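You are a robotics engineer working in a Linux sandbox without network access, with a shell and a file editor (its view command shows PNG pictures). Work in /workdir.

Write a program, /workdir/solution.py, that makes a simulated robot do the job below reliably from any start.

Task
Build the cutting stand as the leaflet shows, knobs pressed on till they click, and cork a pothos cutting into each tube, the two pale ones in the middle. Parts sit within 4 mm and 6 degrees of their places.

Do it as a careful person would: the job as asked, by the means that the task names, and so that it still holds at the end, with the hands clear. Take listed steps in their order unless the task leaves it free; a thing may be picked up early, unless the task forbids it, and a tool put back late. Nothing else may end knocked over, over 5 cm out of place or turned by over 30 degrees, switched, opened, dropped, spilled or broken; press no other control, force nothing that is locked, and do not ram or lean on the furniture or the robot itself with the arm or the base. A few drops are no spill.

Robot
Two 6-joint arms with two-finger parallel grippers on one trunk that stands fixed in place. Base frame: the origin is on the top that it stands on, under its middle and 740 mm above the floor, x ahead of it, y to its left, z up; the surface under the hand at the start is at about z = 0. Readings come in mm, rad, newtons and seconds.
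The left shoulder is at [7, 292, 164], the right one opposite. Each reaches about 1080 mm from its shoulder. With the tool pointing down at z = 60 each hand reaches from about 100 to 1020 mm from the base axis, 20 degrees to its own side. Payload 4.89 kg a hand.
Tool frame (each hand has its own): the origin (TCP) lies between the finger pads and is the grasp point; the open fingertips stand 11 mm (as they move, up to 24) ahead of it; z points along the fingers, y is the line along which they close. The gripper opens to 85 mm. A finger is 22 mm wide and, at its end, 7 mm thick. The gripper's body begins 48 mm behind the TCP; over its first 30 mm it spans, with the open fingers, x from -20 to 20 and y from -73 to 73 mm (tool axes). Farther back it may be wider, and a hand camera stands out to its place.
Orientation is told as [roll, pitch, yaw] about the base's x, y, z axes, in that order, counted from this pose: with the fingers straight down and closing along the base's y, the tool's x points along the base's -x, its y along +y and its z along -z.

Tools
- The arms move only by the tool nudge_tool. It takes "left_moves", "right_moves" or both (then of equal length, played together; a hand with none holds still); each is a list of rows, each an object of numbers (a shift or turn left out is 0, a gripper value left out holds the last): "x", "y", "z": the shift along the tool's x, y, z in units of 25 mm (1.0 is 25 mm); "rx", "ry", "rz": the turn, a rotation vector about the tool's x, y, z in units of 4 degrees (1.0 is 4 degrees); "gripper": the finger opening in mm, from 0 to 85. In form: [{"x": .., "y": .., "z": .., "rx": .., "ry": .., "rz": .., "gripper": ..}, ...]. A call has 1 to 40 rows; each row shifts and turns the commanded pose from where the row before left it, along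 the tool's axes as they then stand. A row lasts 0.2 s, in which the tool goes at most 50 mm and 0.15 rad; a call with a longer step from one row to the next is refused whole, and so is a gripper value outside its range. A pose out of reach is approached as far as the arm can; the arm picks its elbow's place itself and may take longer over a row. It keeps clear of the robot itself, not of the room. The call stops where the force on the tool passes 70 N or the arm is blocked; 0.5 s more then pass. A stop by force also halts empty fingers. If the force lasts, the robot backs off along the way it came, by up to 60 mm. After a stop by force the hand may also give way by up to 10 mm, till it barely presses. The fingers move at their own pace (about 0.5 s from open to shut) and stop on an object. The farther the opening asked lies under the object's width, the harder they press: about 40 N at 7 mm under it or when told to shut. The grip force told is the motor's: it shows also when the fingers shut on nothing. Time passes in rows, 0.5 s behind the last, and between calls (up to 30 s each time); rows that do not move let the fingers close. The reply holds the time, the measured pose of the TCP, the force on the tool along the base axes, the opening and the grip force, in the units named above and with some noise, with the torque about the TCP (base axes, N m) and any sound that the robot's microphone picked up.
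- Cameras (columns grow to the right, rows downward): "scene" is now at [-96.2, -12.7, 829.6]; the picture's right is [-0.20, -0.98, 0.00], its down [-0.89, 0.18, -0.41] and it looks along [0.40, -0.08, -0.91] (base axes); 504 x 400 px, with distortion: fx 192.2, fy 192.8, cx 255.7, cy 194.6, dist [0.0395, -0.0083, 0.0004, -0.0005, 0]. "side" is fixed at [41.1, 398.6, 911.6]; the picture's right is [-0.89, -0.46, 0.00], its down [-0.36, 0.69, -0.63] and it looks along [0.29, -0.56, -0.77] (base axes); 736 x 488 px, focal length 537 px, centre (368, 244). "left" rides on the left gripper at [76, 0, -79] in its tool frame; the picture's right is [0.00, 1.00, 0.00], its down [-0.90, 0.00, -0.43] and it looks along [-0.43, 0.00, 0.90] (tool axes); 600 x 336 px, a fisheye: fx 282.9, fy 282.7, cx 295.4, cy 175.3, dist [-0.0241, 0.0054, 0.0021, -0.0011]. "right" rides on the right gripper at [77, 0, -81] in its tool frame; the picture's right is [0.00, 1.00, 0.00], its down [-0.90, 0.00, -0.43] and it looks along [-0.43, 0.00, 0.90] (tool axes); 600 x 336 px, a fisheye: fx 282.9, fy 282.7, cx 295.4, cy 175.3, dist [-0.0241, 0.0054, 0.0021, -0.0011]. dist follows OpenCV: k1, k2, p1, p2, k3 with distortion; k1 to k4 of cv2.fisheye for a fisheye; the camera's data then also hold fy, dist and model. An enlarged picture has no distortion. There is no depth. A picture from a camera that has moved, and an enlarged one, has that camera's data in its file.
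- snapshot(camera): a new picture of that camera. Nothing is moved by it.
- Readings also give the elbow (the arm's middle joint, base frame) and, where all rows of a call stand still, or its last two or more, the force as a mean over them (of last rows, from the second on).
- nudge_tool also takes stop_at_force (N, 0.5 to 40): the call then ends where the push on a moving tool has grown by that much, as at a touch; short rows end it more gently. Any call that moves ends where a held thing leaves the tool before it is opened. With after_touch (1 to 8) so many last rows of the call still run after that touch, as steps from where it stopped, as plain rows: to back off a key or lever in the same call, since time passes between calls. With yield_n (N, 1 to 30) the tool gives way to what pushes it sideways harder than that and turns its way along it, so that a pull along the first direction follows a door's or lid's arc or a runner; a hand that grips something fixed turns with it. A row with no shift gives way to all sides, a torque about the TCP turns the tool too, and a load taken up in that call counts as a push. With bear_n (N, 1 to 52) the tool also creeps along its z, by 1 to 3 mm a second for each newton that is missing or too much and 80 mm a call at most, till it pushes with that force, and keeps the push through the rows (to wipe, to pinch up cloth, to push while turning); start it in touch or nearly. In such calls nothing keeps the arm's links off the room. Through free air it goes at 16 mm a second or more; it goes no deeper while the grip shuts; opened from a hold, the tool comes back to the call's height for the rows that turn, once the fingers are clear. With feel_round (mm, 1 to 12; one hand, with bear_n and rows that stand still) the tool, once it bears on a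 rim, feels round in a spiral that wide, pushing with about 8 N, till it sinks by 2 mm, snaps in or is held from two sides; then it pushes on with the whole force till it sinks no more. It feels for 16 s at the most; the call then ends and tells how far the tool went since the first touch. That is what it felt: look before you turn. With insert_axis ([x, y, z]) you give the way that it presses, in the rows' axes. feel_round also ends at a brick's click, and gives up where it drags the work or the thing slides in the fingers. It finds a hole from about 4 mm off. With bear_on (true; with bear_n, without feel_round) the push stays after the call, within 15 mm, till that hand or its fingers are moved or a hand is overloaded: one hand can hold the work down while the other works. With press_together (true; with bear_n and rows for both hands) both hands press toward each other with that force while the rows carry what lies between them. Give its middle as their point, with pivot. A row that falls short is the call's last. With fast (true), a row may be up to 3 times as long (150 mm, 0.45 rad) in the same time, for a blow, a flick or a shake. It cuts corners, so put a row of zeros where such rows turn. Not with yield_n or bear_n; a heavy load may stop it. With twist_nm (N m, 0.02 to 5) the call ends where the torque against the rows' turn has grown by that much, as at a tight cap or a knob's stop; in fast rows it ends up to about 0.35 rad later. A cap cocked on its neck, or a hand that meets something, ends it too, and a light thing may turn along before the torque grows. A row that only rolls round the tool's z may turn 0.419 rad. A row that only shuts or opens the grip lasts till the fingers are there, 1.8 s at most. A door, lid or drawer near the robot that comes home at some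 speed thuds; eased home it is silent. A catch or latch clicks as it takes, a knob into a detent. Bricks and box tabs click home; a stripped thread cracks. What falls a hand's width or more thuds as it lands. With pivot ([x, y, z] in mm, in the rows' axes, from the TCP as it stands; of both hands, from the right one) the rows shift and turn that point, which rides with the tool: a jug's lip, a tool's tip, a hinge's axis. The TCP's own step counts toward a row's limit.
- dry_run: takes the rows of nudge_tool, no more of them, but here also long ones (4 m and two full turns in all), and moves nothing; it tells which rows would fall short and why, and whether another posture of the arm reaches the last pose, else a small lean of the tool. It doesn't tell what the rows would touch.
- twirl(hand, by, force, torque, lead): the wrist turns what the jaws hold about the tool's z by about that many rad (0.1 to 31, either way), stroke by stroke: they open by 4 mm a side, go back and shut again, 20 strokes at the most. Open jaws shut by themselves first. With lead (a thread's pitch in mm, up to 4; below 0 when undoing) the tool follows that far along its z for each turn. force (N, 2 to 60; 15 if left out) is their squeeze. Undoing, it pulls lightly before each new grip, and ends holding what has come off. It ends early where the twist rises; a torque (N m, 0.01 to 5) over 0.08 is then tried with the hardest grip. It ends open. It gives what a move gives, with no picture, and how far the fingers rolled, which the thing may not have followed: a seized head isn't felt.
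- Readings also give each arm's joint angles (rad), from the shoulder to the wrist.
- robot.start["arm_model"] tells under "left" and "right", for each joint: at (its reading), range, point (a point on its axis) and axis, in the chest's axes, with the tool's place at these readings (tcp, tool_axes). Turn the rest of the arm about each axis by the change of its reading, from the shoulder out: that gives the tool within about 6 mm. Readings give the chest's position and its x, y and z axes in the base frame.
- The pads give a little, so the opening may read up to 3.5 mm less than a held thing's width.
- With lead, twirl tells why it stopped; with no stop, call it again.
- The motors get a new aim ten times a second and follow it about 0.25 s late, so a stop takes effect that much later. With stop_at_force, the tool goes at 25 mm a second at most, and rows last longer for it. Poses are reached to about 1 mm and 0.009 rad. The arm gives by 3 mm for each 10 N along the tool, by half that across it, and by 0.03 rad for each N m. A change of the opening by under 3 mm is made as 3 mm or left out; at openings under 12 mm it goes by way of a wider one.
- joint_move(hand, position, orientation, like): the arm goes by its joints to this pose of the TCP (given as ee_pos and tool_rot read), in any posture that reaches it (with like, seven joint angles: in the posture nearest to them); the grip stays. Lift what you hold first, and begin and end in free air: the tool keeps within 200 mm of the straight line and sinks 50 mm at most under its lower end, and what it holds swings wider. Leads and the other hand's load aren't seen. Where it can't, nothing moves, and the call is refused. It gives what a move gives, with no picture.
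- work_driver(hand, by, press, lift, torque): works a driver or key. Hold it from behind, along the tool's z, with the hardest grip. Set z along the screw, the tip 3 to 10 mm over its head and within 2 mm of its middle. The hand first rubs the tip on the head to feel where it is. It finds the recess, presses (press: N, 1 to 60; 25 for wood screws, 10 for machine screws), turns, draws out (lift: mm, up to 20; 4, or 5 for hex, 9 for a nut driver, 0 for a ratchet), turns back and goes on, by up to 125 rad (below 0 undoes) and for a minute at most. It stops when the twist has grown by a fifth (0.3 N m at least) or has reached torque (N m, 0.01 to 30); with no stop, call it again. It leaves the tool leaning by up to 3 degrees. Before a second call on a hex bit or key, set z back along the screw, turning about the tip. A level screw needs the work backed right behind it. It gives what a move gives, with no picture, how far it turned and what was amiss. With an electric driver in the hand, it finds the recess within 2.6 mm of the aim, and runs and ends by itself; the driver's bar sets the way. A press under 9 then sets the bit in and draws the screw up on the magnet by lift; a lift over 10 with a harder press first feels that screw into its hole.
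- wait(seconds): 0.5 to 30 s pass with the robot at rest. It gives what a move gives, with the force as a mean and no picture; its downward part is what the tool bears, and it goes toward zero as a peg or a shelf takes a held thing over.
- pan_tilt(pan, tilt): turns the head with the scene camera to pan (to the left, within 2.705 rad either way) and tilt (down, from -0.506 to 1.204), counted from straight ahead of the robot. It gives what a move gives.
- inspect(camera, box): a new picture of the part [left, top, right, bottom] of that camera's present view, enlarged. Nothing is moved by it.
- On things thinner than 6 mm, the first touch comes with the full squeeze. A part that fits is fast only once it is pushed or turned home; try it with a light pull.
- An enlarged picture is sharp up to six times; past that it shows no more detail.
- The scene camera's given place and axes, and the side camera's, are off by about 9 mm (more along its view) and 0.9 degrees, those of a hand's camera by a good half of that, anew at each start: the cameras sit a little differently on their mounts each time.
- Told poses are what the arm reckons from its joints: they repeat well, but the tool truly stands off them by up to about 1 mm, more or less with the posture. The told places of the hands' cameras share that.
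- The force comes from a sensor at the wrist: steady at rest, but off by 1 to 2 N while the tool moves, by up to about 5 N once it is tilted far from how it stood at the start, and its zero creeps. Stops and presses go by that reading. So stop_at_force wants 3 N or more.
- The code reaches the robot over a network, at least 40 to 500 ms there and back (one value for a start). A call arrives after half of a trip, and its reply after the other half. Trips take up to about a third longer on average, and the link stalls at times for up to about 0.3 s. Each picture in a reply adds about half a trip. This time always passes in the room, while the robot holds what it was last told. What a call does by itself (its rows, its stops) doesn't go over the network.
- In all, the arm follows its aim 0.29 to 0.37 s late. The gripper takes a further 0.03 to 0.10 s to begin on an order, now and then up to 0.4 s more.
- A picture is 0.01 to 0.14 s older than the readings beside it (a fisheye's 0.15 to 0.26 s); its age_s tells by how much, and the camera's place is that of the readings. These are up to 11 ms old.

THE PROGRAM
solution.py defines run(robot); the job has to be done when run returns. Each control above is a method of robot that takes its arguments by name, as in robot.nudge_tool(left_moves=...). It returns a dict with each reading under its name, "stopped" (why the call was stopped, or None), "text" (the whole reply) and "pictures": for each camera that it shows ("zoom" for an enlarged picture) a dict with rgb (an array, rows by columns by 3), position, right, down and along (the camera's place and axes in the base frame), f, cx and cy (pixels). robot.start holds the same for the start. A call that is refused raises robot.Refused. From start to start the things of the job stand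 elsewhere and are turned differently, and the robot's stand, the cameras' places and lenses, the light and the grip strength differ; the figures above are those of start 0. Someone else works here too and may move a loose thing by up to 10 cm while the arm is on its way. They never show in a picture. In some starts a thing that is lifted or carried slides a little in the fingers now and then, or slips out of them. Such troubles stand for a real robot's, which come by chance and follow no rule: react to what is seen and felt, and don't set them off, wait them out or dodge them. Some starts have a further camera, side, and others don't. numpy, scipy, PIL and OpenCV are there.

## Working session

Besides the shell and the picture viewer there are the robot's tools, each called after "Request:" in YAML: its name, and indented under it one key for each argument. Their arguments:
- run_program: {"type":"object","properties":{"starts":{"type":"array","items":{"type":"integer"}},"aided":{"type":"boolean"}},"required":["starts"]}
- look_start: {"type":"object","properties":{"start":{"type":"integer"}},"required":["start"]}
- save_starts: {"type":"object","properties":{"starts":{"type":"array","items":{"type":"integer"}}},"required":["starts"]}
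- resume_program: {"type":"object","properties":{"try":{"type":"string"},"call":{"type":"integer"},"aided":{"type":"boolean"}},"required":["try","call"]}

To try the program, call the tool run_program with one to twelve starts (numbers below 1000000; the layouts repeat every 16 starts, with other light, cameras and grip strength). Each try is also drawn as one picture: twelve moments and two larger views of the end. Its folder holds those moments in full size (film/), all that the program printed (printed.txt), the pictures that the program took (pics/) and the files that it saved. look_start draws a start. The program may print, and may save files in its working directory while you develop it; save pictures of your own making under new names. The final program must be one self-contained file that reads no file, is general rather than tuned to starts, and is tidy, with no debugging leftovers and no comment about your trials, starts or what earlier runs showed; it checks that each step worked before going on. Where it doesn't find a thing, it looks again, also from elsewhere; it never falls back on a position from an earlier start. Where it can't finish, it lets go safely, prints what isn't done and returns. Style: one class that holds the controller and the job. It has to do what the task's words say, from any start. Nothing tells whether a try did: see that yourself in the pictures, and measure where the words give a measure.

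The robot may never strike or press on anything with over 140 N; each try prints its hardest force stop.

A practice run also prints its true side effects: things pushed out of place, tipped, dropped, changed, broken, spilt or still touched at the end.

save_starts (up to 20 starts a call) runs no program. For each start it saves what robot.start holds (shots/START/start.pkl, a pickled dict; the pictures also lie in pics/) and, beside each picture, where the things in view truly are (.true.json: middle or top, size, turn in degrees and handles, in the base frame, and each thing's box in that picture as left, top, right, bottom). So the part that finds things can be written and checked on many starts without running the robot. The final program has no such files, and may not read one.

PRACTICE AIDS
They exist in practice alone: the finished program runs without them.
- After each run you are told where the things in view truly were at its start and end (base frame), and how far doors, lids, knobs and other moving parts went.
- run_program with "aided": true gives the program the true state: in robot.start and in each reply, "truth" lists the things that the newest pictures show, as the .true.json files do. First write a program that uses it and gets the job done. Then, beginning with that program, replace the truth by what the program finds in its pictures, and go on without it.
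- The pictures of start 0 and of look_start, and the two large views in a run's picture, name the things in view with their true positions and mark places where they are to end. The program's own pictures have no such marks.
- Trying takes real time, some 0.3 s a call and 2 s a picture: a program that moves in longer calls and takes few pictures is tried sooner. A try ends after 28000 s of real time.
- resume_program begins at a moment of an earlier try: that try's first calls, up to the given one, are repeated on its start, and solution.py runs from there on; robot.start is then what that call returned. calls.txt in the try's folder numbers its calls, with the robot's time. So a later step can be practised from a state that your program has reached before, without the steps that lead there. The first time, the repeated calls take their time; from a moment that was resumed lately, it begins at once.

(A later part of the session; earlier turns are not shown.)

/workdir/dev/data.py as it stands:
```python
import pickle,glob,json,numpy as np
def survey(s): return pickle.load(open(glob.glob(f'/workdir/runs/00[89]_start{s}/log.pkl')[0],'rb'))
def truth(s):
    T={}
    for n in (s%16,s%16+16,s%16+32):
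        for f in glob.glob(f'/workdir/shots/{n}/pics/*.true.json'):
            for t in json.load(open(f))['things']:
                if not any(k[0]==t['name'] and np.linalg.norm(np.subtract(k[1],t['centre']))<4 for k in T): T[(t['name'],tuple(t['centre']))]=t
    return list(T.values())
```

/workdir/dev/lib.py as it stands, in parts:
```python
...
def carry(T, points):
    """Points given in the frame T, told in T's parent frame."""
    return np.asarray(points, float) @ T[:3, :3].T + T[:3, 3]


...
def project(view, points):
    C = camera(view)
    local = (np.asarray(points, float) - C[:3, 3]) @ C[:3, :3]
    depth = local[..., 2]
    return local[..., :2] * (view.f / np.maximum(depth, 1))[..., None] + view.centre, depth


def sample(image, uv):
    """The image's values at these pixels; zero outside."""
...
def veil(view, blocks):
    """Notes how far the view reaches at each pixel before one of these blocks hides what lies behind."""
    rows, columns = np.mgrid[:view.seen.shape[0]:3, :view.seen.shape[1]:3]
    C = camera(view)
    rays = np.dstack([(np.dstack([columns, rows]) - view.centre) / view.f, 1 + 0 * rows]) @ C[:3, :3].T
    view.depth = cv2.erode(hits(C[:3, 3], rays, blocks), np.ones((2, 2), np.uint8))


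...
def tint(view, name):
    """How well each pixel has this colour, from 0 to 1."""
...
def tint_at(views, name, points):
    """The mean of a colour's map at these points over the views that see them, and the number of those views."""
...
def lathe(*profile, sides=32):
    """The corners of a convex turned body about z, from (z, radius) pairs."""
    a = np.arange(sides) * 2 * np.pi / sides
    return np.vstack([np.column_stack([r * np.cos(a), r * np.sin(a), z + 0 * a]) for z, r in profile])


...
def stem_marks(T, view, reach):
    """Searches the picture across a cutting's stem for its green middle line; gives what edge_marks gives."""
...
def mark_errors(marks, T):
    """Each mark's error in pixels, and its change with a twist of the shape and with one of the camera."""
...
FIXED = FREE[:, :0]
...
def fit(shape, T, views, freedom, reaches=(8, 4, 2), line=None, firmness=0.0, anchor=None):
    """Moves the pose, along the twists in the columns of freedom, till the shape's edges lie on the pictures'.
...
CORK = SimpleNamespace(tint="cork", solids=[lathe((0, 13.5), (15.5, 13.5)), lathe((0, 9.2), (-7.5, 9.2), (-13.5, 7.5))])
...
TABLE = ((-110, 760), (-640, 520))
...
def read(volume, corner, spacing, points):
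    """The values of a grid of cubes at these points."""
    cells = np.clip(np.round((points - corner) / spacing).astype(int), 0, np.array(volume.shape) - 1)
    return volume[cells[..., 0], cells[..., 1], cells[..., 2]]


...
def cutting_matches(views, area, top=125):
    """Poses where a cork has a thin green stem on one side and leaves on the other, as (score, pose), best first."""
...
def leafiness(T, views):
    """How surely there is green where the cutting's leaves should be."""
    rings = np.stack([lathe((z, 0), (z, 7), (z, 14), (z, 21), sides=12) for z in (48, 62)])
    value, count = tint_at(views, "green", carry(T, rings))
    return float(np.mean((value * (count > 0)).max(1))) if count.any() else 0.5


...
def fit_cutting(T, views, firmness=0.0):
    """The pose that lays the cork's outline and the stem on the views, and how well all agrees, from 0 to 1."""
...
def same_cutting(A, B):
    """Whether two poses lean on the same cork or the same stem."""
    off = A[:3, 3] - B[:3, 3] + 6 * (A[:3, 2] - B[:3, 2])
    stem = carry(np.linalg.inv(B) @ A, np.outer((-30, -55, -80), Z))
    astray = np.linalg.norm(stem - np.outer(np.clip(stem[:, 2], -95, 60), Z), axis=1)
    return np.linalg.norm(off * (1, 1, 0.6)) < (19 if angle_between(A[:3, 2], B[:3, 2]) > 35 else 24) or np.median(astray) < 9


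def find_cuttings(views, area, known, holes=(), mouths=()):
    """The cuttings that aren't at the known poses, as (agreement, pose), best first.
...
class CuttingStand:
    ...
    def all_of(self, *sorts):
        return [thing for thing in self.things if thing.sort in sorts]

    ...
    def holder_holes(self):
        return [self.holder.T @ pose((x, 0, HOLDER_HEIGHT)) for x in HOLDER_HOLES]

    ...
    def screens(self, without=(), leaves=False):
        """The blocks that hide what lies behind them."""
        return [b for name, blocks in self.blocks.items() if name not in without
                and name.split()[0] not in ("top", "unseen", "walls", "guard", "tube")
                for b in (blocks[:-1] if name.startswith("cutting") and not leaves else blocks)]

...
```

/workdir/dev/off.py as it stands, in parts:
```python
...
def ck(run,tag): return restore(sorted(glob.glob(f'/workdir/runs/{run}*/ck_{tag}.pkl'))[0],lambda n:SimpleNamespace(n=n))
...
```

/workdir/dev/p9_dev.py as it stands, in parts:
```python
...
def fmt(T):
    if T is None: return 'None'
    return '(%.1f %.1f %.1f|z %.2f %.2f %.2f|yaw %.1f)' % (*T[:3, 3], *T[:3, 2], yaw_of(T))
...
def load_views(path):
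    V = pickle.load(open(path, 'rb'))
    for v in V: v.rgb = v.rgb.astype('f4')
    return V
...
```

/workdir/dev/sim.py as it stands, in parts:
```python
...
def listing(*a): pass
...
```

View /workdir/v/a.png

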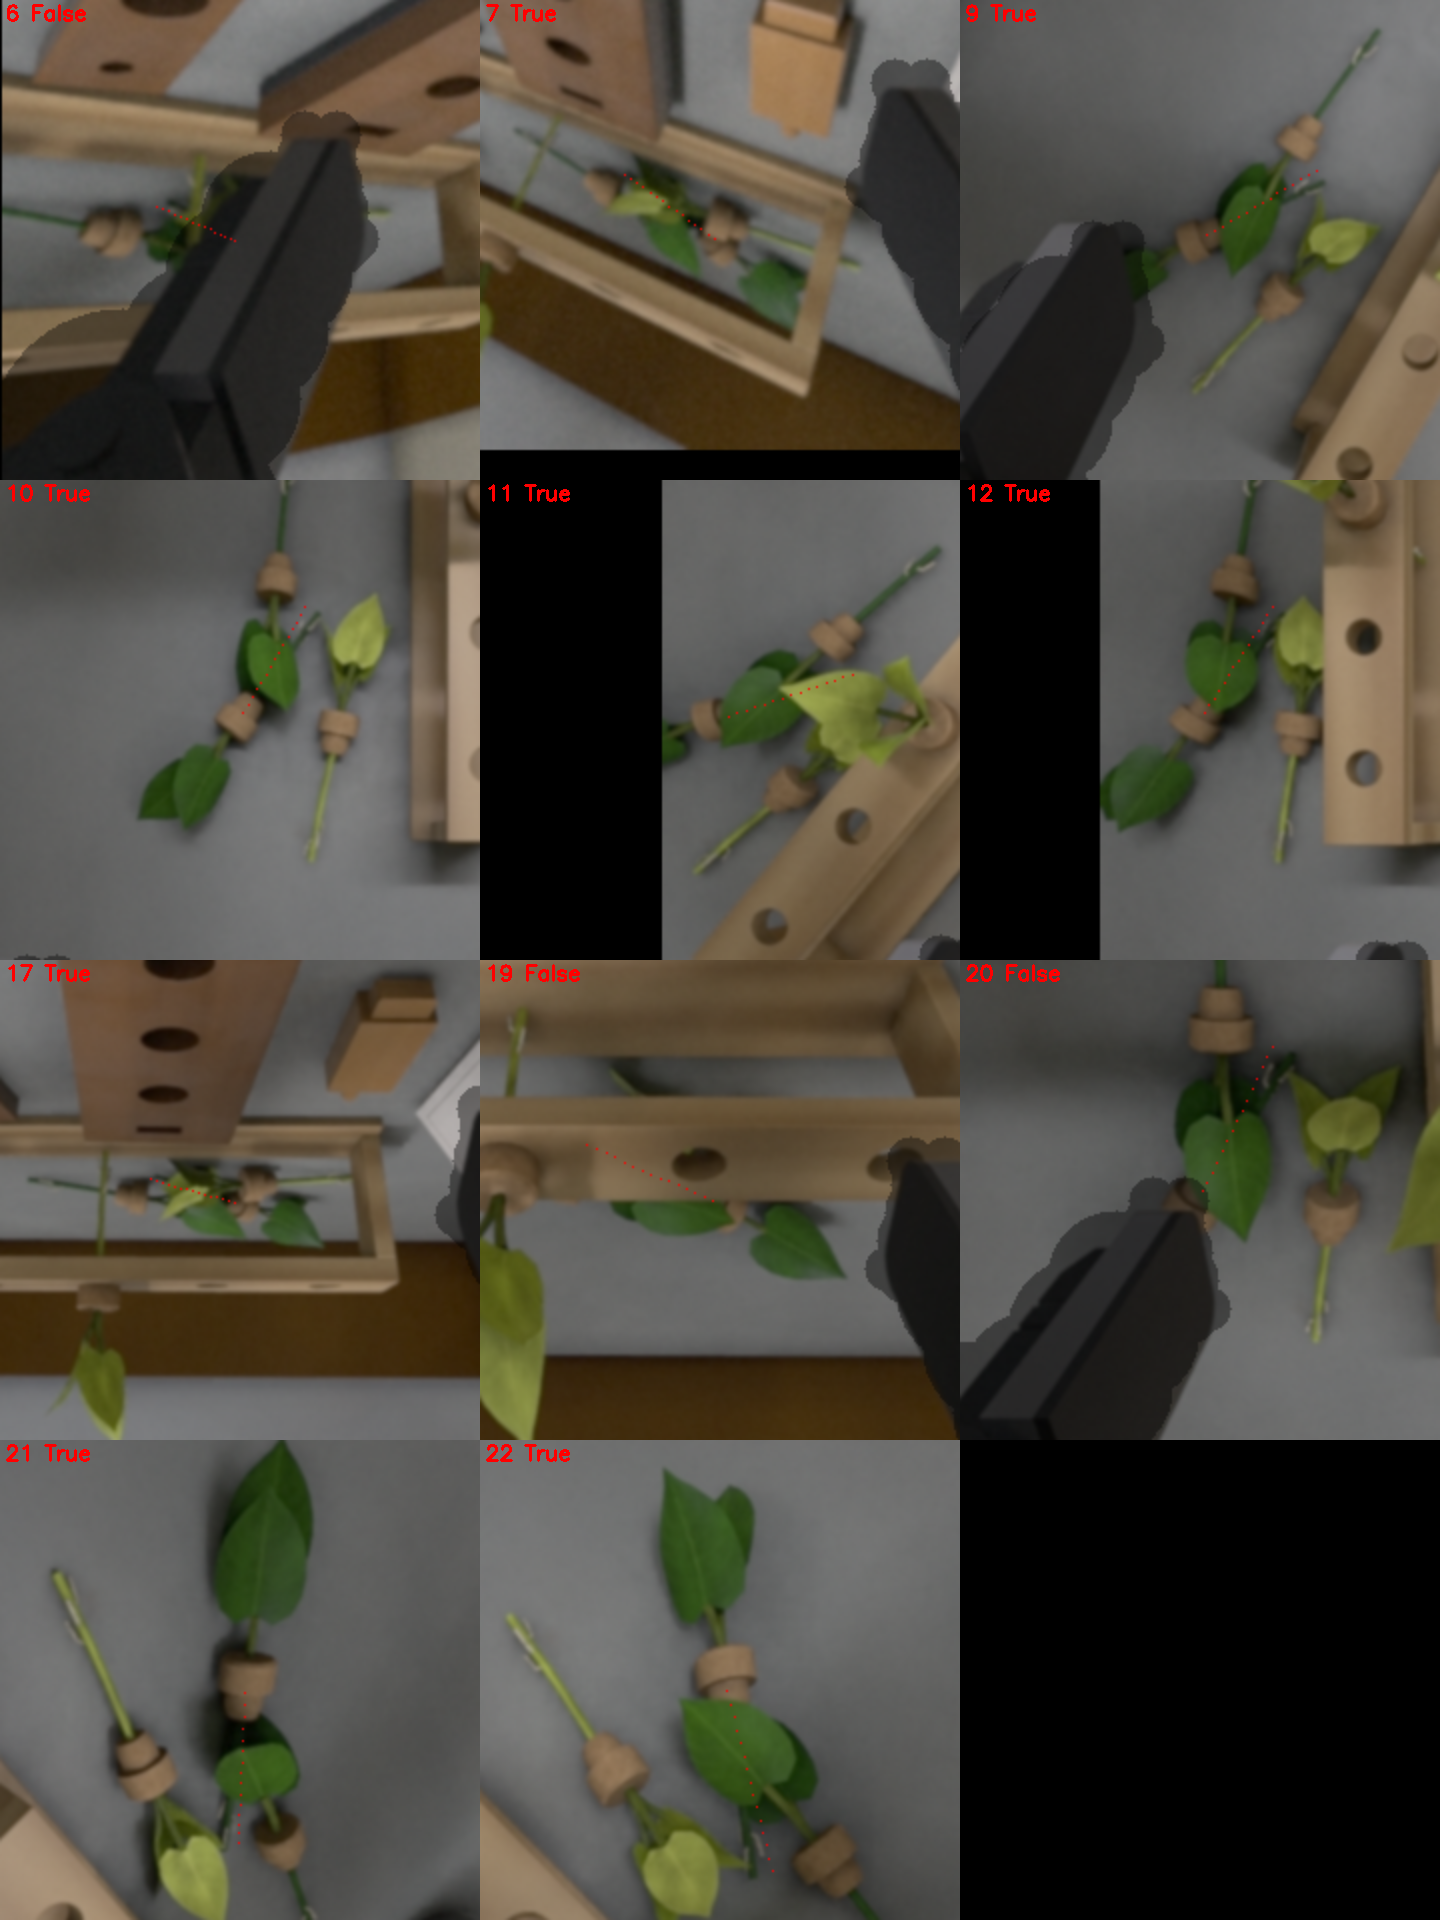

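```bash
cd /workdir; cat dev/p2_vision.py
```

```text
# ---------------------------------------------------------------- pictures

ZOOM = [130, 0, 460, 330]

# Colours after white balance: the range of the hue in degrees, and that of the saturation.
TINTS = {"walnut": (52, 115, 0.11, 0.8), "beech": (41, 57, 0.33, 0.78), "pine": (31, 52, 0.2, 0.66),
         "cork": (33, 56, 0.25, 0.75), "brass": (8, 31, 0.45, 2), "green": (-50, 3, 0.2, 3),
         "skirting": (28, 64, 0.42, 3)}


def told_camera(picture):
    axes = np.column_stack([picture["right"], picture["down"], picture["along"]])
    return pose(picture["position"], Rotation.from_matrix(axes).as_matrix())


def colour_cast(rgb):
    """The colour of the grey top, which fills most of a picture from above."""
    logs = np.log(cv2.blur(rgb.astype(np.float32), (5, 5))[::4, ::4].reshape(-1, 3) + 1)
    logs = logs[logs[:, 1] > np.median(logs[:, 1]) - 0.5]
    logs -= logs[:, [1]]
    middle = np.median(logs, 0)
    for width in (0.1, 0.05, 0.04):
        off = np.linalg.norm(logs - middle, axis=1)
        middle = logs[off <= max(width, off.min())].mean(0)
    return np.exp(middle)


def make_view(picture, eye, hidden=()):
    """A picture with its camera; hidden lists sets of balls (x, y, z, radius) whose outlines are masked out."""
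    if eye.cast is None:
        eye.cast = colour_cast(picture["rgb"])
    rgb = cv2.GaussianBlur((picture["rgb"] / eye.cast).astype(np.float32), (0, 0), 0.8)
    view = SimpleNamespace(rgb=rgb, told=told_camera(picture), eye=eye, f=picture["f"], maps={},
                           centre=np.array([picture["cx"], picture["cy"]]) - 0.5, seen=np.ones(rgb.shape[:2], np.uint8))
    veil(view, [])
    for balls in hidden:
        uv, depth = project(view, balls[:, :3])
        for middle, z, radius in zip(uv, depth, balls[:, 3]):
            if z > 1.5 * radius and np.abs(middle).max() < 5000:
                cv2.circle(view.seen, tuple(middle.astype(int)), int(radius * view.f / z) + 1, 0, -1)
    return view


def camera(view):
    return view.told @ view.eye.fix


def project(view, points):
    C = camera(view)
    local = (np.asarray(points, float) - C[:3, 3]) @ C[:3, :3]
    depth = local[..., 2]
    return local[..., :2] * (view.f / np.maximum(depth, 1))[..., None] + view.centre, depth


def sample(image, uv):
    """The image's values at these pixels; zero outside."""
    flat = uv.reshape(-1, 2).astype(np.float32)
    count = len(flat)
    flat = np.pad(np.clip(flat, -9, 9999), ((0, 1024 - count % 1024), (0, 0))).reshape(-1, 1024, 2)
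    values = cv2.remap(image, flat, None, cv2.INTER_LINEAR)
    return values.reshape(-1, *image.shape[2:])[:count].reshape(uv.shape[:-1] + image.shape[2:])


def veil(view, blocks):
    """Notes how far the view reaches at each pixel before one of these blocks hides what lies behind."""
    rows, columns = np.mgrid[:view.seen.shape[0]:3, :view.seen.shape[1]:3]
    C = camera(view)
    rays = np.dstack([(np.dstack([columns, rows]) - view.centre) / view.f, 1 + 0 * rows]) @ C[:3, :3].T
    view.depth = cv2.erode(hits(C[:3, 3], rays, blocks), np.ones((2, 2), np.uint8))


def sighted(view, points, colour="green"):
    """The pixels of these points, and which of them the view shows; leaves hide what has another colour."""
    uv, depth = project(view, points)
    seen = (sample(view.seen, uv) > 0) & (depth > 20) & (depth < sample(view.depth, uv / 3) + 4)
    return uv, seen if colour in ("green", "stem", "cork") else seen & (sample(tint(view, "stem"), uv) < 0.6)


def ramp(value, low, high):
    return np.clip((value - low) / (high - low), 0, 1)


def glass_maps(view):
    """Glass makes what lies behind it a little greener: a map of where that shows, and one that steps up at its edges."""
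    r, g, b = np.moveaxis(cv2.GaussianBlur(view.rgb, (0, 0), 1.2), 2, 0)
    green, yellow = (g - r) / (g + 10), (g - b) / (g + 10)
    green -= np.median(np.append(green[(np.hypot(green, yellow) < 0.04) & (view.seen > 0)], 0))
    on_grey = ramp(green, 0.015, 0.035) * ramp(-green, -0.14, -0.1) * ramp(-np.abs(yellow - 0.02), -0.1, -0.06)
    on_wood = ramp(-green, 0.04, 0.06) * ramp(green, -0.17, -0.12)
    return {"glass": np.float32(on_grey + 0.4 * on_wood), "glaze": np.float32(0.6 * np.arcsinh(np.minimum(green, 0.07) / 0.04))}


def tint(view, name):
    """How well each pixel has this colour, from 0 to 1."""
    if "hue" not in view.maps:
        r, g, b = np.moveaxis(cv2.GaussianBlur(view.rgb, (0, 0), 0.6), 2, 0)
        light = (r + g + b) / 3
        view.maps["hue"] = np.degrees(np.arctan2(r - g, g - b))
        view.maps["saturation"] = np.hypot(r - g, g - b) / (light + 3)
        grey = np.median(light[(view.maps["saturation"] < 0.08) & (view.seen > 0)].tolist() + [100])
        view.maps["paper"] = (ramp(light / grey, 0.95, 1.5) * ramp(-view.maps["saturation"], -0.2, -0.1)).astype(np.float32)
    if name == "stem" and name not in view.maps:
        view.maps[name] = cv2.dilate(tint(view, "green"), np.ones((3, 3), np.uint8))
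    if name in ("glass", "glaze") and name not in view.maps:
        view.maps.update(glass_maps(view))
    if name not in view.maps:
        low, high, least, most = TINTS[name]
        hue, saturation = view.maps["hue"], view.maps["saturation"]
        view.maps[name] = (ramp(hue, low - 3, low + 3) * ramp(-hue, -high - 3, -high + 3)
                           * ramp(saturation / least, 0.7, 1.3) * ramp(-saturation / most, -1.1, -0.9)).astype(np.float32)
        if name == "brass":
            view.maps[name] = np.maximum(view.maps[name], ramp(view.rgb[..., :2].min(2), 215, 240))
    return view.maps[name]


def tint_at(views, name, points):
    """The mean of a colour's map at these points over the views that see them, and the number of those views."""
    total = count = 0
    for view in views:
        uv, seen = sighted(view, points, name)
        total, count = total + seen * sample(tint(view, name), uv), count + seen.astype(np.float32)
    return total / np.maximum(count, 1), count


# ---------------------------------------------------------------- shapes and their edges

def brick(x, y, z):
    """The corners of a box, from its ranges along the three axes."""
    return np.array(list(itertools.product(x, y, z)), float)


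def lathe(*profile, sides=32):
    """The corners of a convex turned body about z, from (z, radius) pairs."""
    a = np.arange(sides) * 2 * np.pi / sides
    return np.vstack([np.column_stack([r * np.cos(a), r * np.sin(a), z + 0 * a]) for z, r in profile])


def oblong(x, y, length, width, z, hole=False):
    """Points round a level rectangle, each with the direction that leads off the material."""
    marks = []
    for s in (-1, 1):
        marks += [(x + k, y + s * width / 2, z, 0, s, 0)
                  for k in np.linspace(2 - length / 2, length / 2 - 2, int(length / 4) + 4)]
        marks += [(x + s * length / 2, y + k, z, s, 0, 0)
                  for k in np.linspace(2 - width / 2, width / 2 - 2, int(width / 4) + 4)]
    return np.array(marks, float) * (1, 1, 1, *[-1 if hole else 1] * 3)


def bore(x, y, diameter, z):
    """Points round a level round hole, each with the direction that leads off the material."""
    a = np.arange(24) * np.pi / 12
    out = np.column_stack([np.cos(a), np.sin(a), 0 * a])
    return np.hstack([(x, y, z) + out * diameter / 2, -out])


def outline(shape, T, view, spacing=4.0):
    """Points of the shape's outline as this view sees it, and the picture's direction out of the shape at each."""
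    hulls, found = [], []
    for solid in shape.solids:
        corners = carry(T, solid)
        uv, depth = project(view, corners)
        if depth.min() < 20:
            return np.zeros((0, 3)), np.zeros((0, 2))
        order = cv2.convexHull(uv.astype(np.float32), returnPoints=False)[:, 0]
        sides = np.roll(uv[order], -1, 0) - uv[order]
        hulls.append((corners[order], uv[order], np.linalg.norm(sides, axis=1), unit(sides[:, ::-1] * (1, -1))))
    for k, (corners, uv, lengths, normals) in enumerate(hulls):
        ends = np.r_[0, np.cumsum(lengths)]
        marks = np.arange(spacing / 2, ends[-1], spacing)
        side = np.searchsorted(ends, marks) - 1
        share = ((marks - ends[side]) / lengths[side])[:, None]
        points = corners[side] + share * (np.roll(corners, -1, 0) - corners)[side]
        at, keep = project(view, points)[0] + 2 * normals[side], np.ones(len(marks), bool)
        for _, uv2, _, normals2 in hulls[:k] + hulls[k + 1:]:
            keep &= np.einsum("ijk,jk->ij", at[:, None] - uv2, normals2).max(1) > 0.5
        found.append((points[keep], normals[side][keep]))
    return np.vstack([p for p, _ in found]), np.vstack([n for _, n in found])


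def face_edges(shape, T, view):
    """Points of the edges of the shape's top face, and the picture's direction off the face at each."""
    points = carry(T, shape.edges[:, :3])
    along = np.cross(shape.edges[:, 3:], Z) @ T[:3, :3].T
    uv = project(view, points)[0]
    normals = unit(project(view, points + along)[0] - uv)[:, ::-1] * (1, -1)
    out = project(view, points + shape.edges[:, 3:] @ T[:3, :3].T)[0] - uv
    return points, normals * np.sign(np.sum(normals * out, 1))[:, None]


def edge_marks(shape, T, view, reach):
    """Searches the picture across each of the shape's edges, this many mm either way.

    Gives the points, their directions in the picture, where the edge was found and how distinct it is.
    """
    points, normals = face_edges(shape, T, view) if hasattr(shape, "edges") else outline(shape, T, view)
    uv, depth = project(view, points)
    span = int(np.clip(reach * view.f / max(np.median(depth), 20), 2, 40)) if len(points) else 2
    steps = np.arange(-span - 4, span + 5)
    lines = uv[:, None] + steps[:, None] * normals[:, None]
    keep = sample(view.seen, lines[:, ::2]).all(1) & sighted(view, points, shape.tint)[1]
    points, normals, uv, lines = points[keep], normals[keep], uv[keep], lines[keep]
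    colours, own = sample(view.rgb, lines), sample(tint(view, shape.tint), lines)
    if hasattr(shape, "edges"):
        change = colours[:, 5:-3] - colours[:, 3:-5]
        grey = change.mean(2, keepdims=True)
        slope = np.sqrt(grey[..., 0] ** 2 + 6 * np.sum((change - grey) ** 2, 2))
        light = colours.mean(2) + 12
        inner = ramp(light[:, :-8] / np.median(light[:, :3], axis=1, keepdims=True), 0.55, 0.85)
        merit = ramp(slope / light[:, :-8], 0.03, 0.3) * inner * (own[:, :-8] + own[:, 1:-7]) / 2
    else:
        chroma = colours - colours.mean(2, keepdims=True)
        chroma /= colours.mean(2, keepdims=True) + 12
        slope = np.linalg.norm(chroma[:, 5:-3] - chroma[:, 3:-5], axis=2)
        step = (own[:, :-8] + own[:, 1:-7] + own[:, 2:-6] - own[:, 6:-2] - own[:, 7:-1] - own[:, 8:]) / 3
        merit = np.clip(step, 0, 1)
    merit = merit * (0.75 + 0.25 * slope / (slope.max(1, keepdims=True, initial=0) + 1e-6))
    best = np.argmax(merit * np.exp(-0.3 * (steps[4:-4] / span) ** 2), axis=1)
    rows = np.arange(len(best))
    near = np.clip(best[:, None] + np.arange(-2, 3), 0, 2 * span)
    weights = slope[rows[:, None], near] ** 3 + 1e-12
    offset = np.sum(weights * near, 1) / weights.sum(1) - span
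    return SimpleNamespace(view=view, local=carry(np.linalg.inv(T), points), normals=normals,
                           found=uv + offset[:, None] * normals, weight=ramp(merit[rows, best], 0.15, 0.6))


def stem_marks(T, view, reach):
    """Searches the picture across a cutting's stem for its green middle line; gives what edge_marks gives."""
    local = np.outer(np.linspace(-19, -82, 22), Z)
    (uv, seen), depth = sighted(view, carry(T, local)), project(view, carry(T, local[10]))[1]
    normal, scale = unit(uv[-1] - uv[0])[::-1] * (1, -1), view.f / max(depth, 20)
    span, side = int(np.clip((reach + 2) * scale, 3, 60)), int(np.clip(5 * scale, 4, 30))
    steps = np.arange(-span - side, span + side + 1)
    lines = uv[:, None] + steps[:, None] * normal
    keep = seen & sample(view.seen, lines[:, side:-side:2]).all(1) & (np.linalg.norm(uv[-1] - uv[0]) > 15 * scale)
    green = ndimage.gaussian_filter1d(sample(tint(view, "green"), lines[keep]), max(scale, 0.7), axis=1)
    ridge = green[:, side:-side] - np.maximum(green[:, :-2 * side], green[:, 2 * side:])
    best = np.argmax(ridge * np.exp(-0.3 * (steps[side:-side] / span) ** 2), axis=1)
    rows, near = np.arange(len(best))[:, None], best[:, None] + np.arange(2 * side + 1)
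    weights = green[rows, near] ** 2 + 1e-9
    offset = np.sum(weights * steps[near], 1) / weights.sum(1)
    return SimpleNamespace(view=view, local=local[keep], normals=np.tile(normal, (len(best), 1)),
                           found=uv[keep] + offset[:, None] * normal, weight=ramp(ridge[rows[:, 0], best], 0.1, 0.4))


def glass_ridge(T, view, heights, reach):
    """How well a band of a tube's width stands out, at these heights along it and at each mm of shift across it.

    Gives that, and for each height the pixel, the picture's way across in pixels a mm, and whether it is in sight.
    """
    points = carry(T, np.outer(heights, Z))
    (uv, seen), depth = sighted(view, points, "glaze"), project(view, points)[1]
    across = np.outer(view.f / np.maximum(depth, 20), unit(uv[-1] - uv[0])[::-1] * (1, -1))
    lines = uv[:, None] + np.arange(-reach - 17, reach + 18)[:, None] * across[:, None]
    glaze = ndimage.uniform_filter1d(sample(tint(view, "glaze"), lines), 5, axis=1)
    left, inner_left, inner_right, right = (glaze[:, k:k + 2 * reach + 1] for k in (2, 8, 26, 32))
    steps = np.clip([inner_left - left, inner_right - right], -0.7, 0.7)
    seen &= sample(view.seen, lines[:, reach:-reach or None:3]).all(1)
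    return (steps.min(0) * 0.7 + steps.max(0) * 0.3, uv, across,
            seen & (abs(T[:3, 2] @ unit(points.mean(0) - view.told[:3, 3])) < 0.93))


def tube_marks(T, view, reach):
    """Searches the picture across a tube for its middle line; gives what edge_marks gives."""
    heights = np.arange(10, 140, 3)
    ridge, uv, across, seen = glass_ridge(T, view, heights, reach)
    ridge = ndimage.uniform_filter1d(ridge * seen[:, None], 3, axis=0)
    weights = np.exp(20 * (ridge - ridge.max(1, keepdims=True)))
    found = uv + across * (weights @ np.arange(-reach, reach + 1) / weights.sum(1))[:, None]
    return SimpleNamespace(view=view, local=np.outer(heights, Z)[seen], normals=unit(across[seen]), found=found[seen],
                           weight=ramp(ridge.max(1), 0.15, 0.45)[seen])


def mark_errors(marks, T):
    """Each mark's error in pixels, and its change with a twist of the shape and with one of the camera."""
    C, points = camera(marks.view), carry(T, marks.local)
    local = (points - C[:3, 3]) @ C[:3, :3]
    error = np.sum((marks.found - project(marks.view, points)[0]) * marks.normals, 1)
    slant = np.sum(marks.normals * local[:, :2], 1) / local[:, 2]
    change = np.column_stack([marks.normals, -slant]) * (marks.view.f / local[:, [2]])
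    world = change @ C[:3, :3].T
    return (error, np.hstack([world, np.cross(points - T[:3, 3], world)]), -np.hstack([change, np.cross(local, change)]))


def twisted(T, twist):
    return pose(T[:3, 3] + twist[:3], Rotation.from_rotvec(twist[3:]).as_matrix() @ T[:3, :3])


def trust(error, weight):
    """Weights that leave out stray edges."""
    width = max(1.0, 1.8 * np.median(np.abs(error[weight > 0.3]))) if np.any(weight > 0.3) else 1.0
    return weight / (1 + (error / width) ** 2) ** 2


ON_TOP = np.eye(6)[:, [0, 1, 5]]
FREE = np.eye(6)
FIXED = FREE[:, :0]


def twist_between(A, B):
    return np.r_[B[:3, 3] - A[:3, 3], Rotation.from_matrix(B[:3, :3] @ A[:3, :3].T).as_rotvec()]


def fit(shape, T, views, freedom, reaches=(8, 4, 2), line=None, firmness=0.0, anchor=None):
    """Moves the pose, along the twists in the columns of freedom, till the shape's edges lie on the pictures'.

    line finds the marks of a middle line. A spring of this firmness draws the pose to the anchor, or to where it began.
    Gives the pose and the share of the edges in sight that agree with it; -1 if hardly any is in sight.
    """
    anchor = T if anchor is None else anchor
    spring, damping = (freedom.T * np.repeat(weights, 3) for weights in ((firmness, 50 ** 2 * firmness), (0.05, 30)))
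    for reach in reaches:
        marks = [edge_marks(shape, T, view, reach) for view in views if shape]
        marks += [line(T, view, reach) for view in views if line]
        weight = np.concatenate([m.weight for m in marks] + [np.zeros(0)])
        if np.sum(weight) < 6:
            return T, 0.0 if len(weight) > 12 else -1.0
        for _ in range(4):
            error, change, _ = map(np.concatenate, zip(*(mark_errors(m, T) for m in marks)))
            change = change @ freedom
            weighted = change.T * trust(error, weight)
            pull = weighted @ error - spring @ twist_between(anchor, T)
            T = twisted(T, freedom @ np.linalg.solve(weighted @ change + (spring + damping) @ freedom, pull))
    pixel = np.concatenate([project(m.view, carry(T, m.local))[1] / m.view.f for m in marks])
    return T, float(np.mean((weight > 0.3) & (np.abs(error) < 1.2 + 0.5 / pixel)))


def calibrate(eye, views, things, reaches=(10, 6, 4, 2.5, 2)):
    """Finds how the camera truly sits on its mount, from flat (shape, pose) things seen in several of its views.

    Gives the things' poses.
    """
    poses, size = [T for _, T in things], 6 + 3 * len(things)
    belief = np.diag([1 / 4 ** 2] * 2 + [1 / 9 ** 2] + [1 / 0.008 ** 2] * 3 + [1e-3] * (size - 6)) * 10
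    for reach in reaches:
        marks = [(k, edge_marks(shape, poses[k], view, reach)) for k, (shape, _) in enumerate(things) for view in views]
        weight = np.concatenate([m.weight for _, m in marks])
        for _ in range(4):
            errors, changes = [], []
            for k, m in marks:
                error, of_thing, of_camera = mark_errors(m, poses[k])
                change = np.zeros((len(error), size))
                change[:, :6], change[:, 6 + 3 * k:9 + 3 * k] = of_camera, of_thing @ ON_TOP
                errors.append(error)
                changes.append(change)
            error, change = np.concatenate(errors), np.vstack(changes)
            weighted = change.T * trust(error, weight)
            now = np.r_[eye.fix[:3, 3], Rotation.from_matrix(eye.fix[:3, :3]).as_rotvec(), np.zeros(size - 6)]
            step = np.linalg.solve(weighted @ change + belief, weighted @ error - belief @ now)
            eye.fix = eye.fix @ twisted(np.eye(4), step[:6])
            poses = [twisted(T, ON_TOP @ step[6 + 3 * k:9 + 3 * k]) for k, T in enumerate(poses)]
    return poses
```

```bash
cd /workdir; grep -n "def cutting_blocks" -A14 dev/p3_parts.py dev/p1_geom.py; ls runs/*/views_survey.pkl | wc -l; ls runs/*/views_survey.pkl | tr '\n' ' '
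```

```text
dev/p3_parts.py:148:def cutting_blocks(T):
dev/p3_parts.py-149-    """Cork, plug, stem, stalks and leaves; a cutting that lies has its widest leaves spread level."""
dev/p3_parts.py-150-    rods = ((6, 9.5, 13.5), (-6, -4, 9.2), (-86, -13, 2.5), (16, 40, 5), (60, 73, 23 + 9 * ramp(T[2, 2], 0.3, 0.6)))
dev/p3_parts.py-151-    return [rod(carry(T, a * Z), carry(T, b * Z), radius) for a, b, radius in rods]
dev/p3_parts.py-152-
dev/p3_parts.py-153-
dev/p3_parts.py-154-def kind(shape, count=1, grasps=(), rolls=(0, 180), entry=0, closing=(), balls=None, rests=None):
dev/p3_parts.py-155-    """A sort of thing: how many there are, how it is taken, and by which turns about its z it looks the same.
dev/p3_parts.py-156-
dev/p3_parts.py-157-    entry is how deep it goes into its seat; the fingers close on it in steps, so far under its width.
dev/p3_parts.py-158-    """
dev/p3_parts.py-159-    return SimpleNamespace(shape=shape, count=count, grasps=grasps, entry=entry, closing=closing,
dev/p3_parts.py-160-                           rolls=np.stack([flat_pose(0, 0, 0, roll) for roll in rolls]),
dev/p3_parts.py-161-                           rests=rests or [rest.pose for rest in shape.rests],
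dev/p3_parts.py-162-                           balls=filling(shape.solids) if balls is None else np.array(balls, float))
42
runs/017_start4/views_survey.pkl runs/021_start4/views_survey.pkl runs/023_start4/views_survey.pkl runs/023_start5/views_survey.pkl runs/026_start4/views_survey.pkl runs/027_start4/views_survey.pkl runs/029_start5/views_survey.pkl runs/031_start0/views_survey.pkl runs/031_start1/views_survey.pkl runs/031_start2/views_survey.pkl runs/032_start0/views_survey.pkl runs/032_start1/views_survey.pkl runs/032_start15/views_survey.pkl runs/033_start1/views_survey.pkl runs/033_start12/views_survey.pkl runs/033_start3/views_survey.pkl runs/033_start8/views_survey.pkl runs/034_start12/views_survey.pkl runs/034_start20/views_survey.pkl runs/034_start29/views_survey.pkl runs/034_start30/views_survey.pkl runs/037_start18/views_survey.pkl runs/037_start21/views_survey.pkl runs/037_start25/views_survey.pkl runs/037_start46/views_survey.pkl runs/038_start22/views_survey.pkl runs/038_start23/views_survey.pkl runs/038_start26/views_survey.pkl runs/038_start27/views_survey.pkl runs/040_start32/views_survey.pkl runs/040_start33/views_survey.pkl runs/040_start35/views_survey.pkl runs/040_start36/views_survey.pkl runs/042_start39/views_survey.pkl runs/042_start40/views_survey.pkl runs/042_start44/views_survey.pkl runs/042_start45/views_survey.pkl runs/044_start103/views_survey.pkl runs/046_start51/views_survey.pkl runs/046_start53/views_survey.pkl runs/046_start55/views_survey.pkl runs/046_start57/views_survey.pkl 
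```

```bash
cd /workdir; cat > /tmp/a.py <<'E'
exec(open('/workdir/dev/off.py').read())
import time
for s in range(16):
    t=truth(s); h=[x for x in t if x['name']=='cutting holder'][0]['centre']
    print(s,[int(np.hypot(x['centre'][0]-h[0],x['centre'][1]-h[1])) for x in t if 'pothos' in x['name']])
for run in ('046_start57','037_start25'):
    V=load_views(f'/workdir/runs/{run}/views_survey.pkl')
    job=ck(run,'stock'); listing(job)
    for v in V: veil(v,job.screens(leaves=True))
    known=[t.T for t in job.all_of('cutting')]
    t0=time.time()
    print([(round(s,2),fmt(T)) for s,T in find_cuttings(V,TABLE,known[:3],job.holder_holes())],time.time()-t0)
E
python /tmp/a.py | grep -v "heights\|corked"
```

```text
0 [157, 134, 192, 117]
1 [77, 140, 102, 214]Traceback (most recent call last):
  File "/tmp/a.py", line 4, in <module>
    t=truth(s); h=[x for x in t if x['name']=='cutting holder'][0]['centre']
                  ~~~~~~~~~~~~~~~~~~~~~~~~~~~~~~~~~~~~~~~~~~~~~^^^
IndexError: list index out of range
```

```bash
cd /workdir; sed -i "s/t=truth(s); h=\[x for x in t if x\['name'\]=='cutting holder'\]\[0\]\['centre'\]/t=truth(s); h=([x for x in t if 'holder' in x['name']]+[{'centre':[320,-250]}])[0]['centre']/" /tmp/a.py; python /tmp/a.py | grep -v "heights\|corked"
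```

```text
0 [157, 134, 192, 117]
1 [77, 140, 102, 214]
2 [352, 495, 609, 641]
3 [241, 41, 136, 254]
4 [232, 356, 274, 35]
5 [290, 40, 207, 282]
6 [291, 103, 182, 129]
7 [390, 183, 85, 157]
8 [139, 193, 212, 194]
9 [126, 41, 119, 166]
10 [250, 275, 190, 256]
11 [211, 233, 281, 368]
12 [104, 253, 235, 146]
13 [200, 203, 151, 274]
14 [264, 147, 136, 77]
15 [577, 478, 493, 424]
  * holder 0  (316.6 -257.8 0.0|z 0.00 0.00 1.00|yaw 0.1) 
  * rack 1  (328.2 236.7 0.0|z 0.00 0.00 1.00|yaw 172.6) 
  * plinth 2  (327.3 -16.4 0.0|z 0.00 0.00 1.00|yaw 86.8) 
  * rail 7  (180.4 -23.0 0.0|z 0.00 0.00 1.00|yaw 99.1) 
  * upright 8  (431.0 -51.7 9.0|z -0.00 -1.00 0.00|yaw -90.3) 
  * upright 9  (439.4 44.9 9.0|z 0.04 1.00 0.00|yaw 87.5) 
  * knob 10  (95.0 -107.8 0.0|z 0.00 0.00 1.00|yaw 0.1) 
  * knob 11  (97.0 224.3 0.0|z 0.00 0.00 1.00|yaw 0.0) 
  * cutting 12 pale (397.0 -342.2 13.9|z -0.97 0.21 0.12|yaw -12.4) 
  * cutting 13 dark (291.8 -381.9 14.5|z 0.99 -0.07 0.15|yaw 175.9) 
  * cutting 14 pale (280.2 -257.5 102.0|z 0.01 -0.00 1.00|yaw 144.8) holder 0
[(0.53, '(381.1 -405.8 15.4|z 0.93 -0.34 -0.15|yaw 65.1)')] 48.289642572402954
  * holder 0  (315.9 -258.6 0.0|z 0.00 0.00 1.00|yaw 0.2) 
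  * rack 1  (327.8 235.5 0.0|z 0.00 0.00 1.00|yaw 172.7) 
  * plinth 2  (328.2 -16.9 0.0|z 0.00 0.00 1.00|yaw 87.0) 
  * rail 7  (179.0 -24.0 0.0|z 0.00 0.00 1.00|yaw 99.1) 
  * upright 8  (430.2 -52.3 9.0|z -0.01 -1.00 0.00|yaw -90.4) 
  * upright 9  (438.9 44.3 9.0|z 0.05 1.00 0.00|yaw 87.3) 
  * knob 10  (93.8 -108.7 0.0|z 0.00 0.00 1.00|yaw 0.0) 
  * knob 11  (96.7 223.2 0.0|z 0.00 0.00 1.00|yaw 0.0) 
  * cutting 12 pale (395.9 -343.1 14.0|z -0.97 0.21 0.12|yaw -12.4) 
  * cutting 13 dark (290.1 -382.9 14.0|z 0.99 -0.08 0.13|yaw 175.6) 
  * cutting 14 pale (280.0 -258.5 102.0|z 0.00 0.00 1.00|yaw 5.2) holder 0
  * cutting 15 dark (162.0 -264.5 49.8|z -0.39 0.85 0.35|yaw -65.4) 
[] 39.49375891685486
```

```bash
cd /workdir; mkdir -p cache; cat > dev/cand.py <<'E'
# caches the fitted cutting candidates of stored surveys
exec(open('/workdir/dev/off.py').read())
log=lambda *a:None
part=int(sys.argv[1])
for p in sorted(glob.glob('/workdir/runs/0[34]*/views_survey.pkl'))[part::2]:
    out='/workdir/cache/'+p.split('/')[-2]+'.pkl'
    if os.path.exists(out): continue
    V=load_views(p)
    pickle.dump([(s,T,fit_cutting(T,V)) for s,T in cutting_matches(V,TABLE)[:32]],open(out,'wb'))
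E
export OMP_NUM_THREADS=1 OPENBLAS_NUM_THREADS=1; (python dev/cand.py 0 > /tmp/c0.txt 2>&1 &); timeout 570 python dev/cand.py 1; ls cache | wc -l; cat /tmp/c0.txt
```

```text
32
```

```bash
cd /workdir; export OMP_NUM_THREADS=1 OPENBLAS_NUM_THREADS=1; timeout 200 python dev/cand.py 1; sleep 20; ls cache | wc -l; cat > /tmp/b.py <<'E'
exec(open('/workdir/dev/off.py').read())
log=lambda *a:None
def parts(T,views):
    stem=[stem_marks(T,v,1) for v in views]
    error=np.concatenate([mark_errors(m,T)[0] for m in stem]); w=np.concatenate([m.weight for m in stem])
    g=np.concatenate([sample(tint(m.view,'green'),project(m.view,carry(T,m.local))[0]) for m in stem])
    inside = tint_at(views, "cork", carry(T, lathe((-6, 5), (4, 9), (12, 9), sides=6)))[0].mean()
    edges = max(fit(CORK, T, views, FIXED, [2])[1], 0)
    return np.sum(w*(np.abs(error)<6)), len(w), np.sum(g*(1-w)), inside, edges, leafiness(T,views)
out={}
for p in sorted(glob.glob('/workdir/cache/0*.pkl'))[int(sys.argv[1])::2]:
    run=p.split('/')[-1][:-4]
    V=load_views(f'/workdir/runs/{run}/views_survey.pkl')
    out[run]=[(F,sh,parts(F,V)) for s,T,(F,sh) in pickle.load(open(p,'rb'))]
pickle.dump(out,open(f'/tmp/parts{sys.argv[1]}.pkl','wb'))
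E
python /tmp/b.py 0 & python /tmp/b.py 1; wait; cat dev/data.py
```

```text
35
import pickle,glob,json,numpy as np
def survey(s): return pickle.load(open(glob.glob(f'/workdir/runs/00[89]_start{s}/log.pkl')[0],'rb'))
def truth(s):
    T={}
    for n in (s%16,s%16+16,s%16+32):
        for f in glob.glob(f'/workdir/shots/{n}/pics/*.true.json'):
            for t in json.load(open(f))['things']:
                if not any(k[0]==t['name'] and np.linalg.norm(np.subtract(k[1],t['centre']))<4 for k in T): T[(t['name'],tuple(t['centre']))]=t
    return list(T.values())
```

```bash
cd /workdir; cat > /tmp/c.py <<'E'
exec(open('/workdir/dev/off.py').read())
out={**pickle.load(open('/tmp/parts0.pkl','rb')),**pickle.load(open('/tmp/parts1.pkl','rb'))}
def score(p,k):
    a,n,g,inside,edges,leaf=p
    stem=(a+1)/(n-k*g+3)
    return np.sqrt(stem*inside*(0.4+0.6*edges)*min(1,0.1+1.2*leaf))
for run in sorted(out,key=lambda r:int(r.split('start')[1])%16):
    s=int(run.split('start')[1]); tr_=[t for t in truth(s) if 'pothos' in t['name']]
    line=f'{s%16:2d} {run:13s}'
    for k in (0,0.8):
        kept=[]
        for sc,F in sorted(((score(p,k),F) for F,sh,p in out[run]),key=lambda m:-m[0]):
            if not any(same_cutting(F,b) for _,b in kept): kept.append((sc,F))
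        def ok(F): return min(np.linalg.norm(F[:3,3]-t['centre']) for t in tr_)<13
        line+=' | '+' '.join(f"{sc:.2f}{'*' if ok(F) else ' '}" for sc,F in kept[:6])
    print(line)
E
python /tmp/c.py
```

```text
 0 031_start0    | 0.90* 0.82* 0.70* 0.56* 0.22  0.18  | 0.91* 0.82* 0.73* 0.56* 0.22  0.19 
 0 040_start32   | 0.90* 0.79* 0.68* 0.63* 0.17  0.11  | 0.90* 0.79* 0.69* 0.65* 0.17  0.14 
 0 032_start0    | 0.92* 0.82* 0.70* 0.67* 0.22  0.13  | 0.93* 0.82* 0.71* 0.70* 0.24  0.14 
 1 032_start1    | 0.92* 0.74* 0.61* 0.51* 0.27  0.25  | 0.92* 0.74* 0.66* 0.51* 0.36  0.29 
 1 033_start1    | 0.93* 0.74* 0.60* 0.51* 0.30  0.27  | 0.93* 0.74* 0.65* 0.51* 0.39  0.31 
 1 031_start1    | 0.91* 0.76* 0.53* 0.53* 0.36  0.28  | 0.92* 0.76* 0.57* 0.53* 0.36  0.35 
 1 040_start33   | 0.90* 0.77* 0.60* 0.58  0.32  0.28  | 0.90* 0.77* 0.66* 0.58  0.42  0.29 
 2 031_start2    | 0.92* 0.90* 0.90* 0.88* 0.19  0.18  | 0.93* 0.90* 0.90* 0.88* 0.20  0.19 
 2 037_start18   | 0.91* 0.90* 0.86* 0.85* 0.30  0.20  | 0.91* 0.90* 0.87* 0.86* 0.30  0.20 
 3 033_start3    | 0.93* 0.89* 0.88* 0.49  0.20  0.16  | 0.93* 0.89* 0.88* 0.50  0.21  0.18 
 3 040_start35   | 0.94* 0.90* 0.87* 0.51  0.23  0.22  | 0.94* 0.90* 0.87* 0.52  0.23  0.22 
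 3 046_start51   | 0.92* 0.90* 0.89* 0.50  0.40  0.22  | 0.93* 0.90* 0.89* 0.50  0.40  0.22 
 4 034_start20   | 0.94* 0.90* 0.84* 0.77* 0.17  0.16  | 0.95* 0.90* 0.86* 0.77* 0.20  0.19 
 4 040_start36   | 0.94* 0.92* 0.87* 0.76* 0.13  0.11  | 0.94* 0.92* 0.88* 0.76* 0.16  0.13 
 5 046_start53   | 0.93* 0.92* 0.67* 0.56  0.41* 0.23  | 0.93* 0.92* 0.67* 0.56  0.41* 0.25 
 5 037_start21   | 0.91* 0.90* 0.64* 0.56  0.36  0.22  | 0.91* 0.90* 0.64* 0.57  0.36  0.22 
 6 038_start22   | 0.91* 0.86* 0.83* 0.53  0.47  0.44* | 0.91* 0.86* 0.83* 0.53  0.47  0.44*
 7 042_start39   | 0.91* 0.89* 0.80* 0.45* 0.26  0.23  | 0.91* 0.89* 0.83* 0.45* 0.31  0.26*
 7 044_start103  | 0.91* 0.89* 0.80* 0.55  0.23  0.23  | 0.91* 0.89* 0.83* 0.55  0.27  0.26 
 7 038_start23   | 0.90* 0.86* 0.83* 0.51* 0.21  0.19* | 0.90* 0.86* 0.86* 0.51* 0.28* 0.23 
 7 046_start55   | 0.91* 0.89* 0.81* 0.56  0.21  0.18  | 0.91* 0.89* 0.85* 0.58  0.22  0.21 
 8 033_start8    | 0.90* 0.79* 0.78* 0.74* 0.22  0.14  | 0.90* 0.84* 0.80* 0.80* 0.29  0.17 
 8 042_start40   | 0.87* 0.79* 0.78* 0.74* 0.10  0.09  | 0.88* 0.85* 0.80* 0.80* 0.12  0.12 
 9 037_start25   | 0.93* 0.90* 0.45* 0.28  0.26* 0.22  | 0.93* 0.91* 0.45* 0.43* 0.29  0.25 
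 9 046_start57   | 0.93* 0.87* 0.43* 0.28* 0.24  0.23  | 0.93* 0.89* 0.45* 0.43* 0.26  0.24 
10 038_start26   | 0.85* 0.84* 0.80* 0.75* 0.22  0.19  | 0.86* 0.84* 0.80* 0.80* 0.22  0.21 
11 038_start27   | 0.90* 0.89* 0.87* 0.78* 0.16  0.10  | 0.91* 0.89* 0.87* 0.80* 0.17  0.11 
12 034_start12   | 0.88* 0.84* 0.81* 0.73* 0.48  0.30  | 0.89* 0.84* 0.81* 0.74* 0.49  0.31 
12 042_start44   | 0.88* 0.86* 0.84* 0.69* 0.48  0.29  | 0.89* 0.86* 0.84* 0.69* 0.48  0.29 
12 033_start12   | 0.86* 0.82* 0.82* 0.67* 0.33  0.23  | 0.88* 0.82* 0.82* 0.67* 0.34  0.26 
13 034_start29   | 0.91* 0.90* 0.76* 0.67* 0.25  0.16  | 0.91* 0.90* 0.81* 0.72* 0.29  0.18 
13 042_start45   | 0.90* 0.89* 0.77* 0.68* 0.23  0.18  | 0.90* 0.89* 0.81* 0.73* 0.30  0.18 
14 034_start30   | 0.94* 0.89* 0.85* 0.85* 0.25  0.13  | 0.94* 0.89* 0.85* 0.85* 0.33  0.16 
14 037_start46   | 0.94* 0.88* 0.87* 0.86* 0.25  0.21  | 0.94* 0.89* 0.87* 0.86* 0.33  0.22 
15 032_start15   | 0.89* 0.85* 0.84* 0.79* 0.35  0.19  | 0.90* 0.86* 0.85* 0.79* 0.35  0.19 
```

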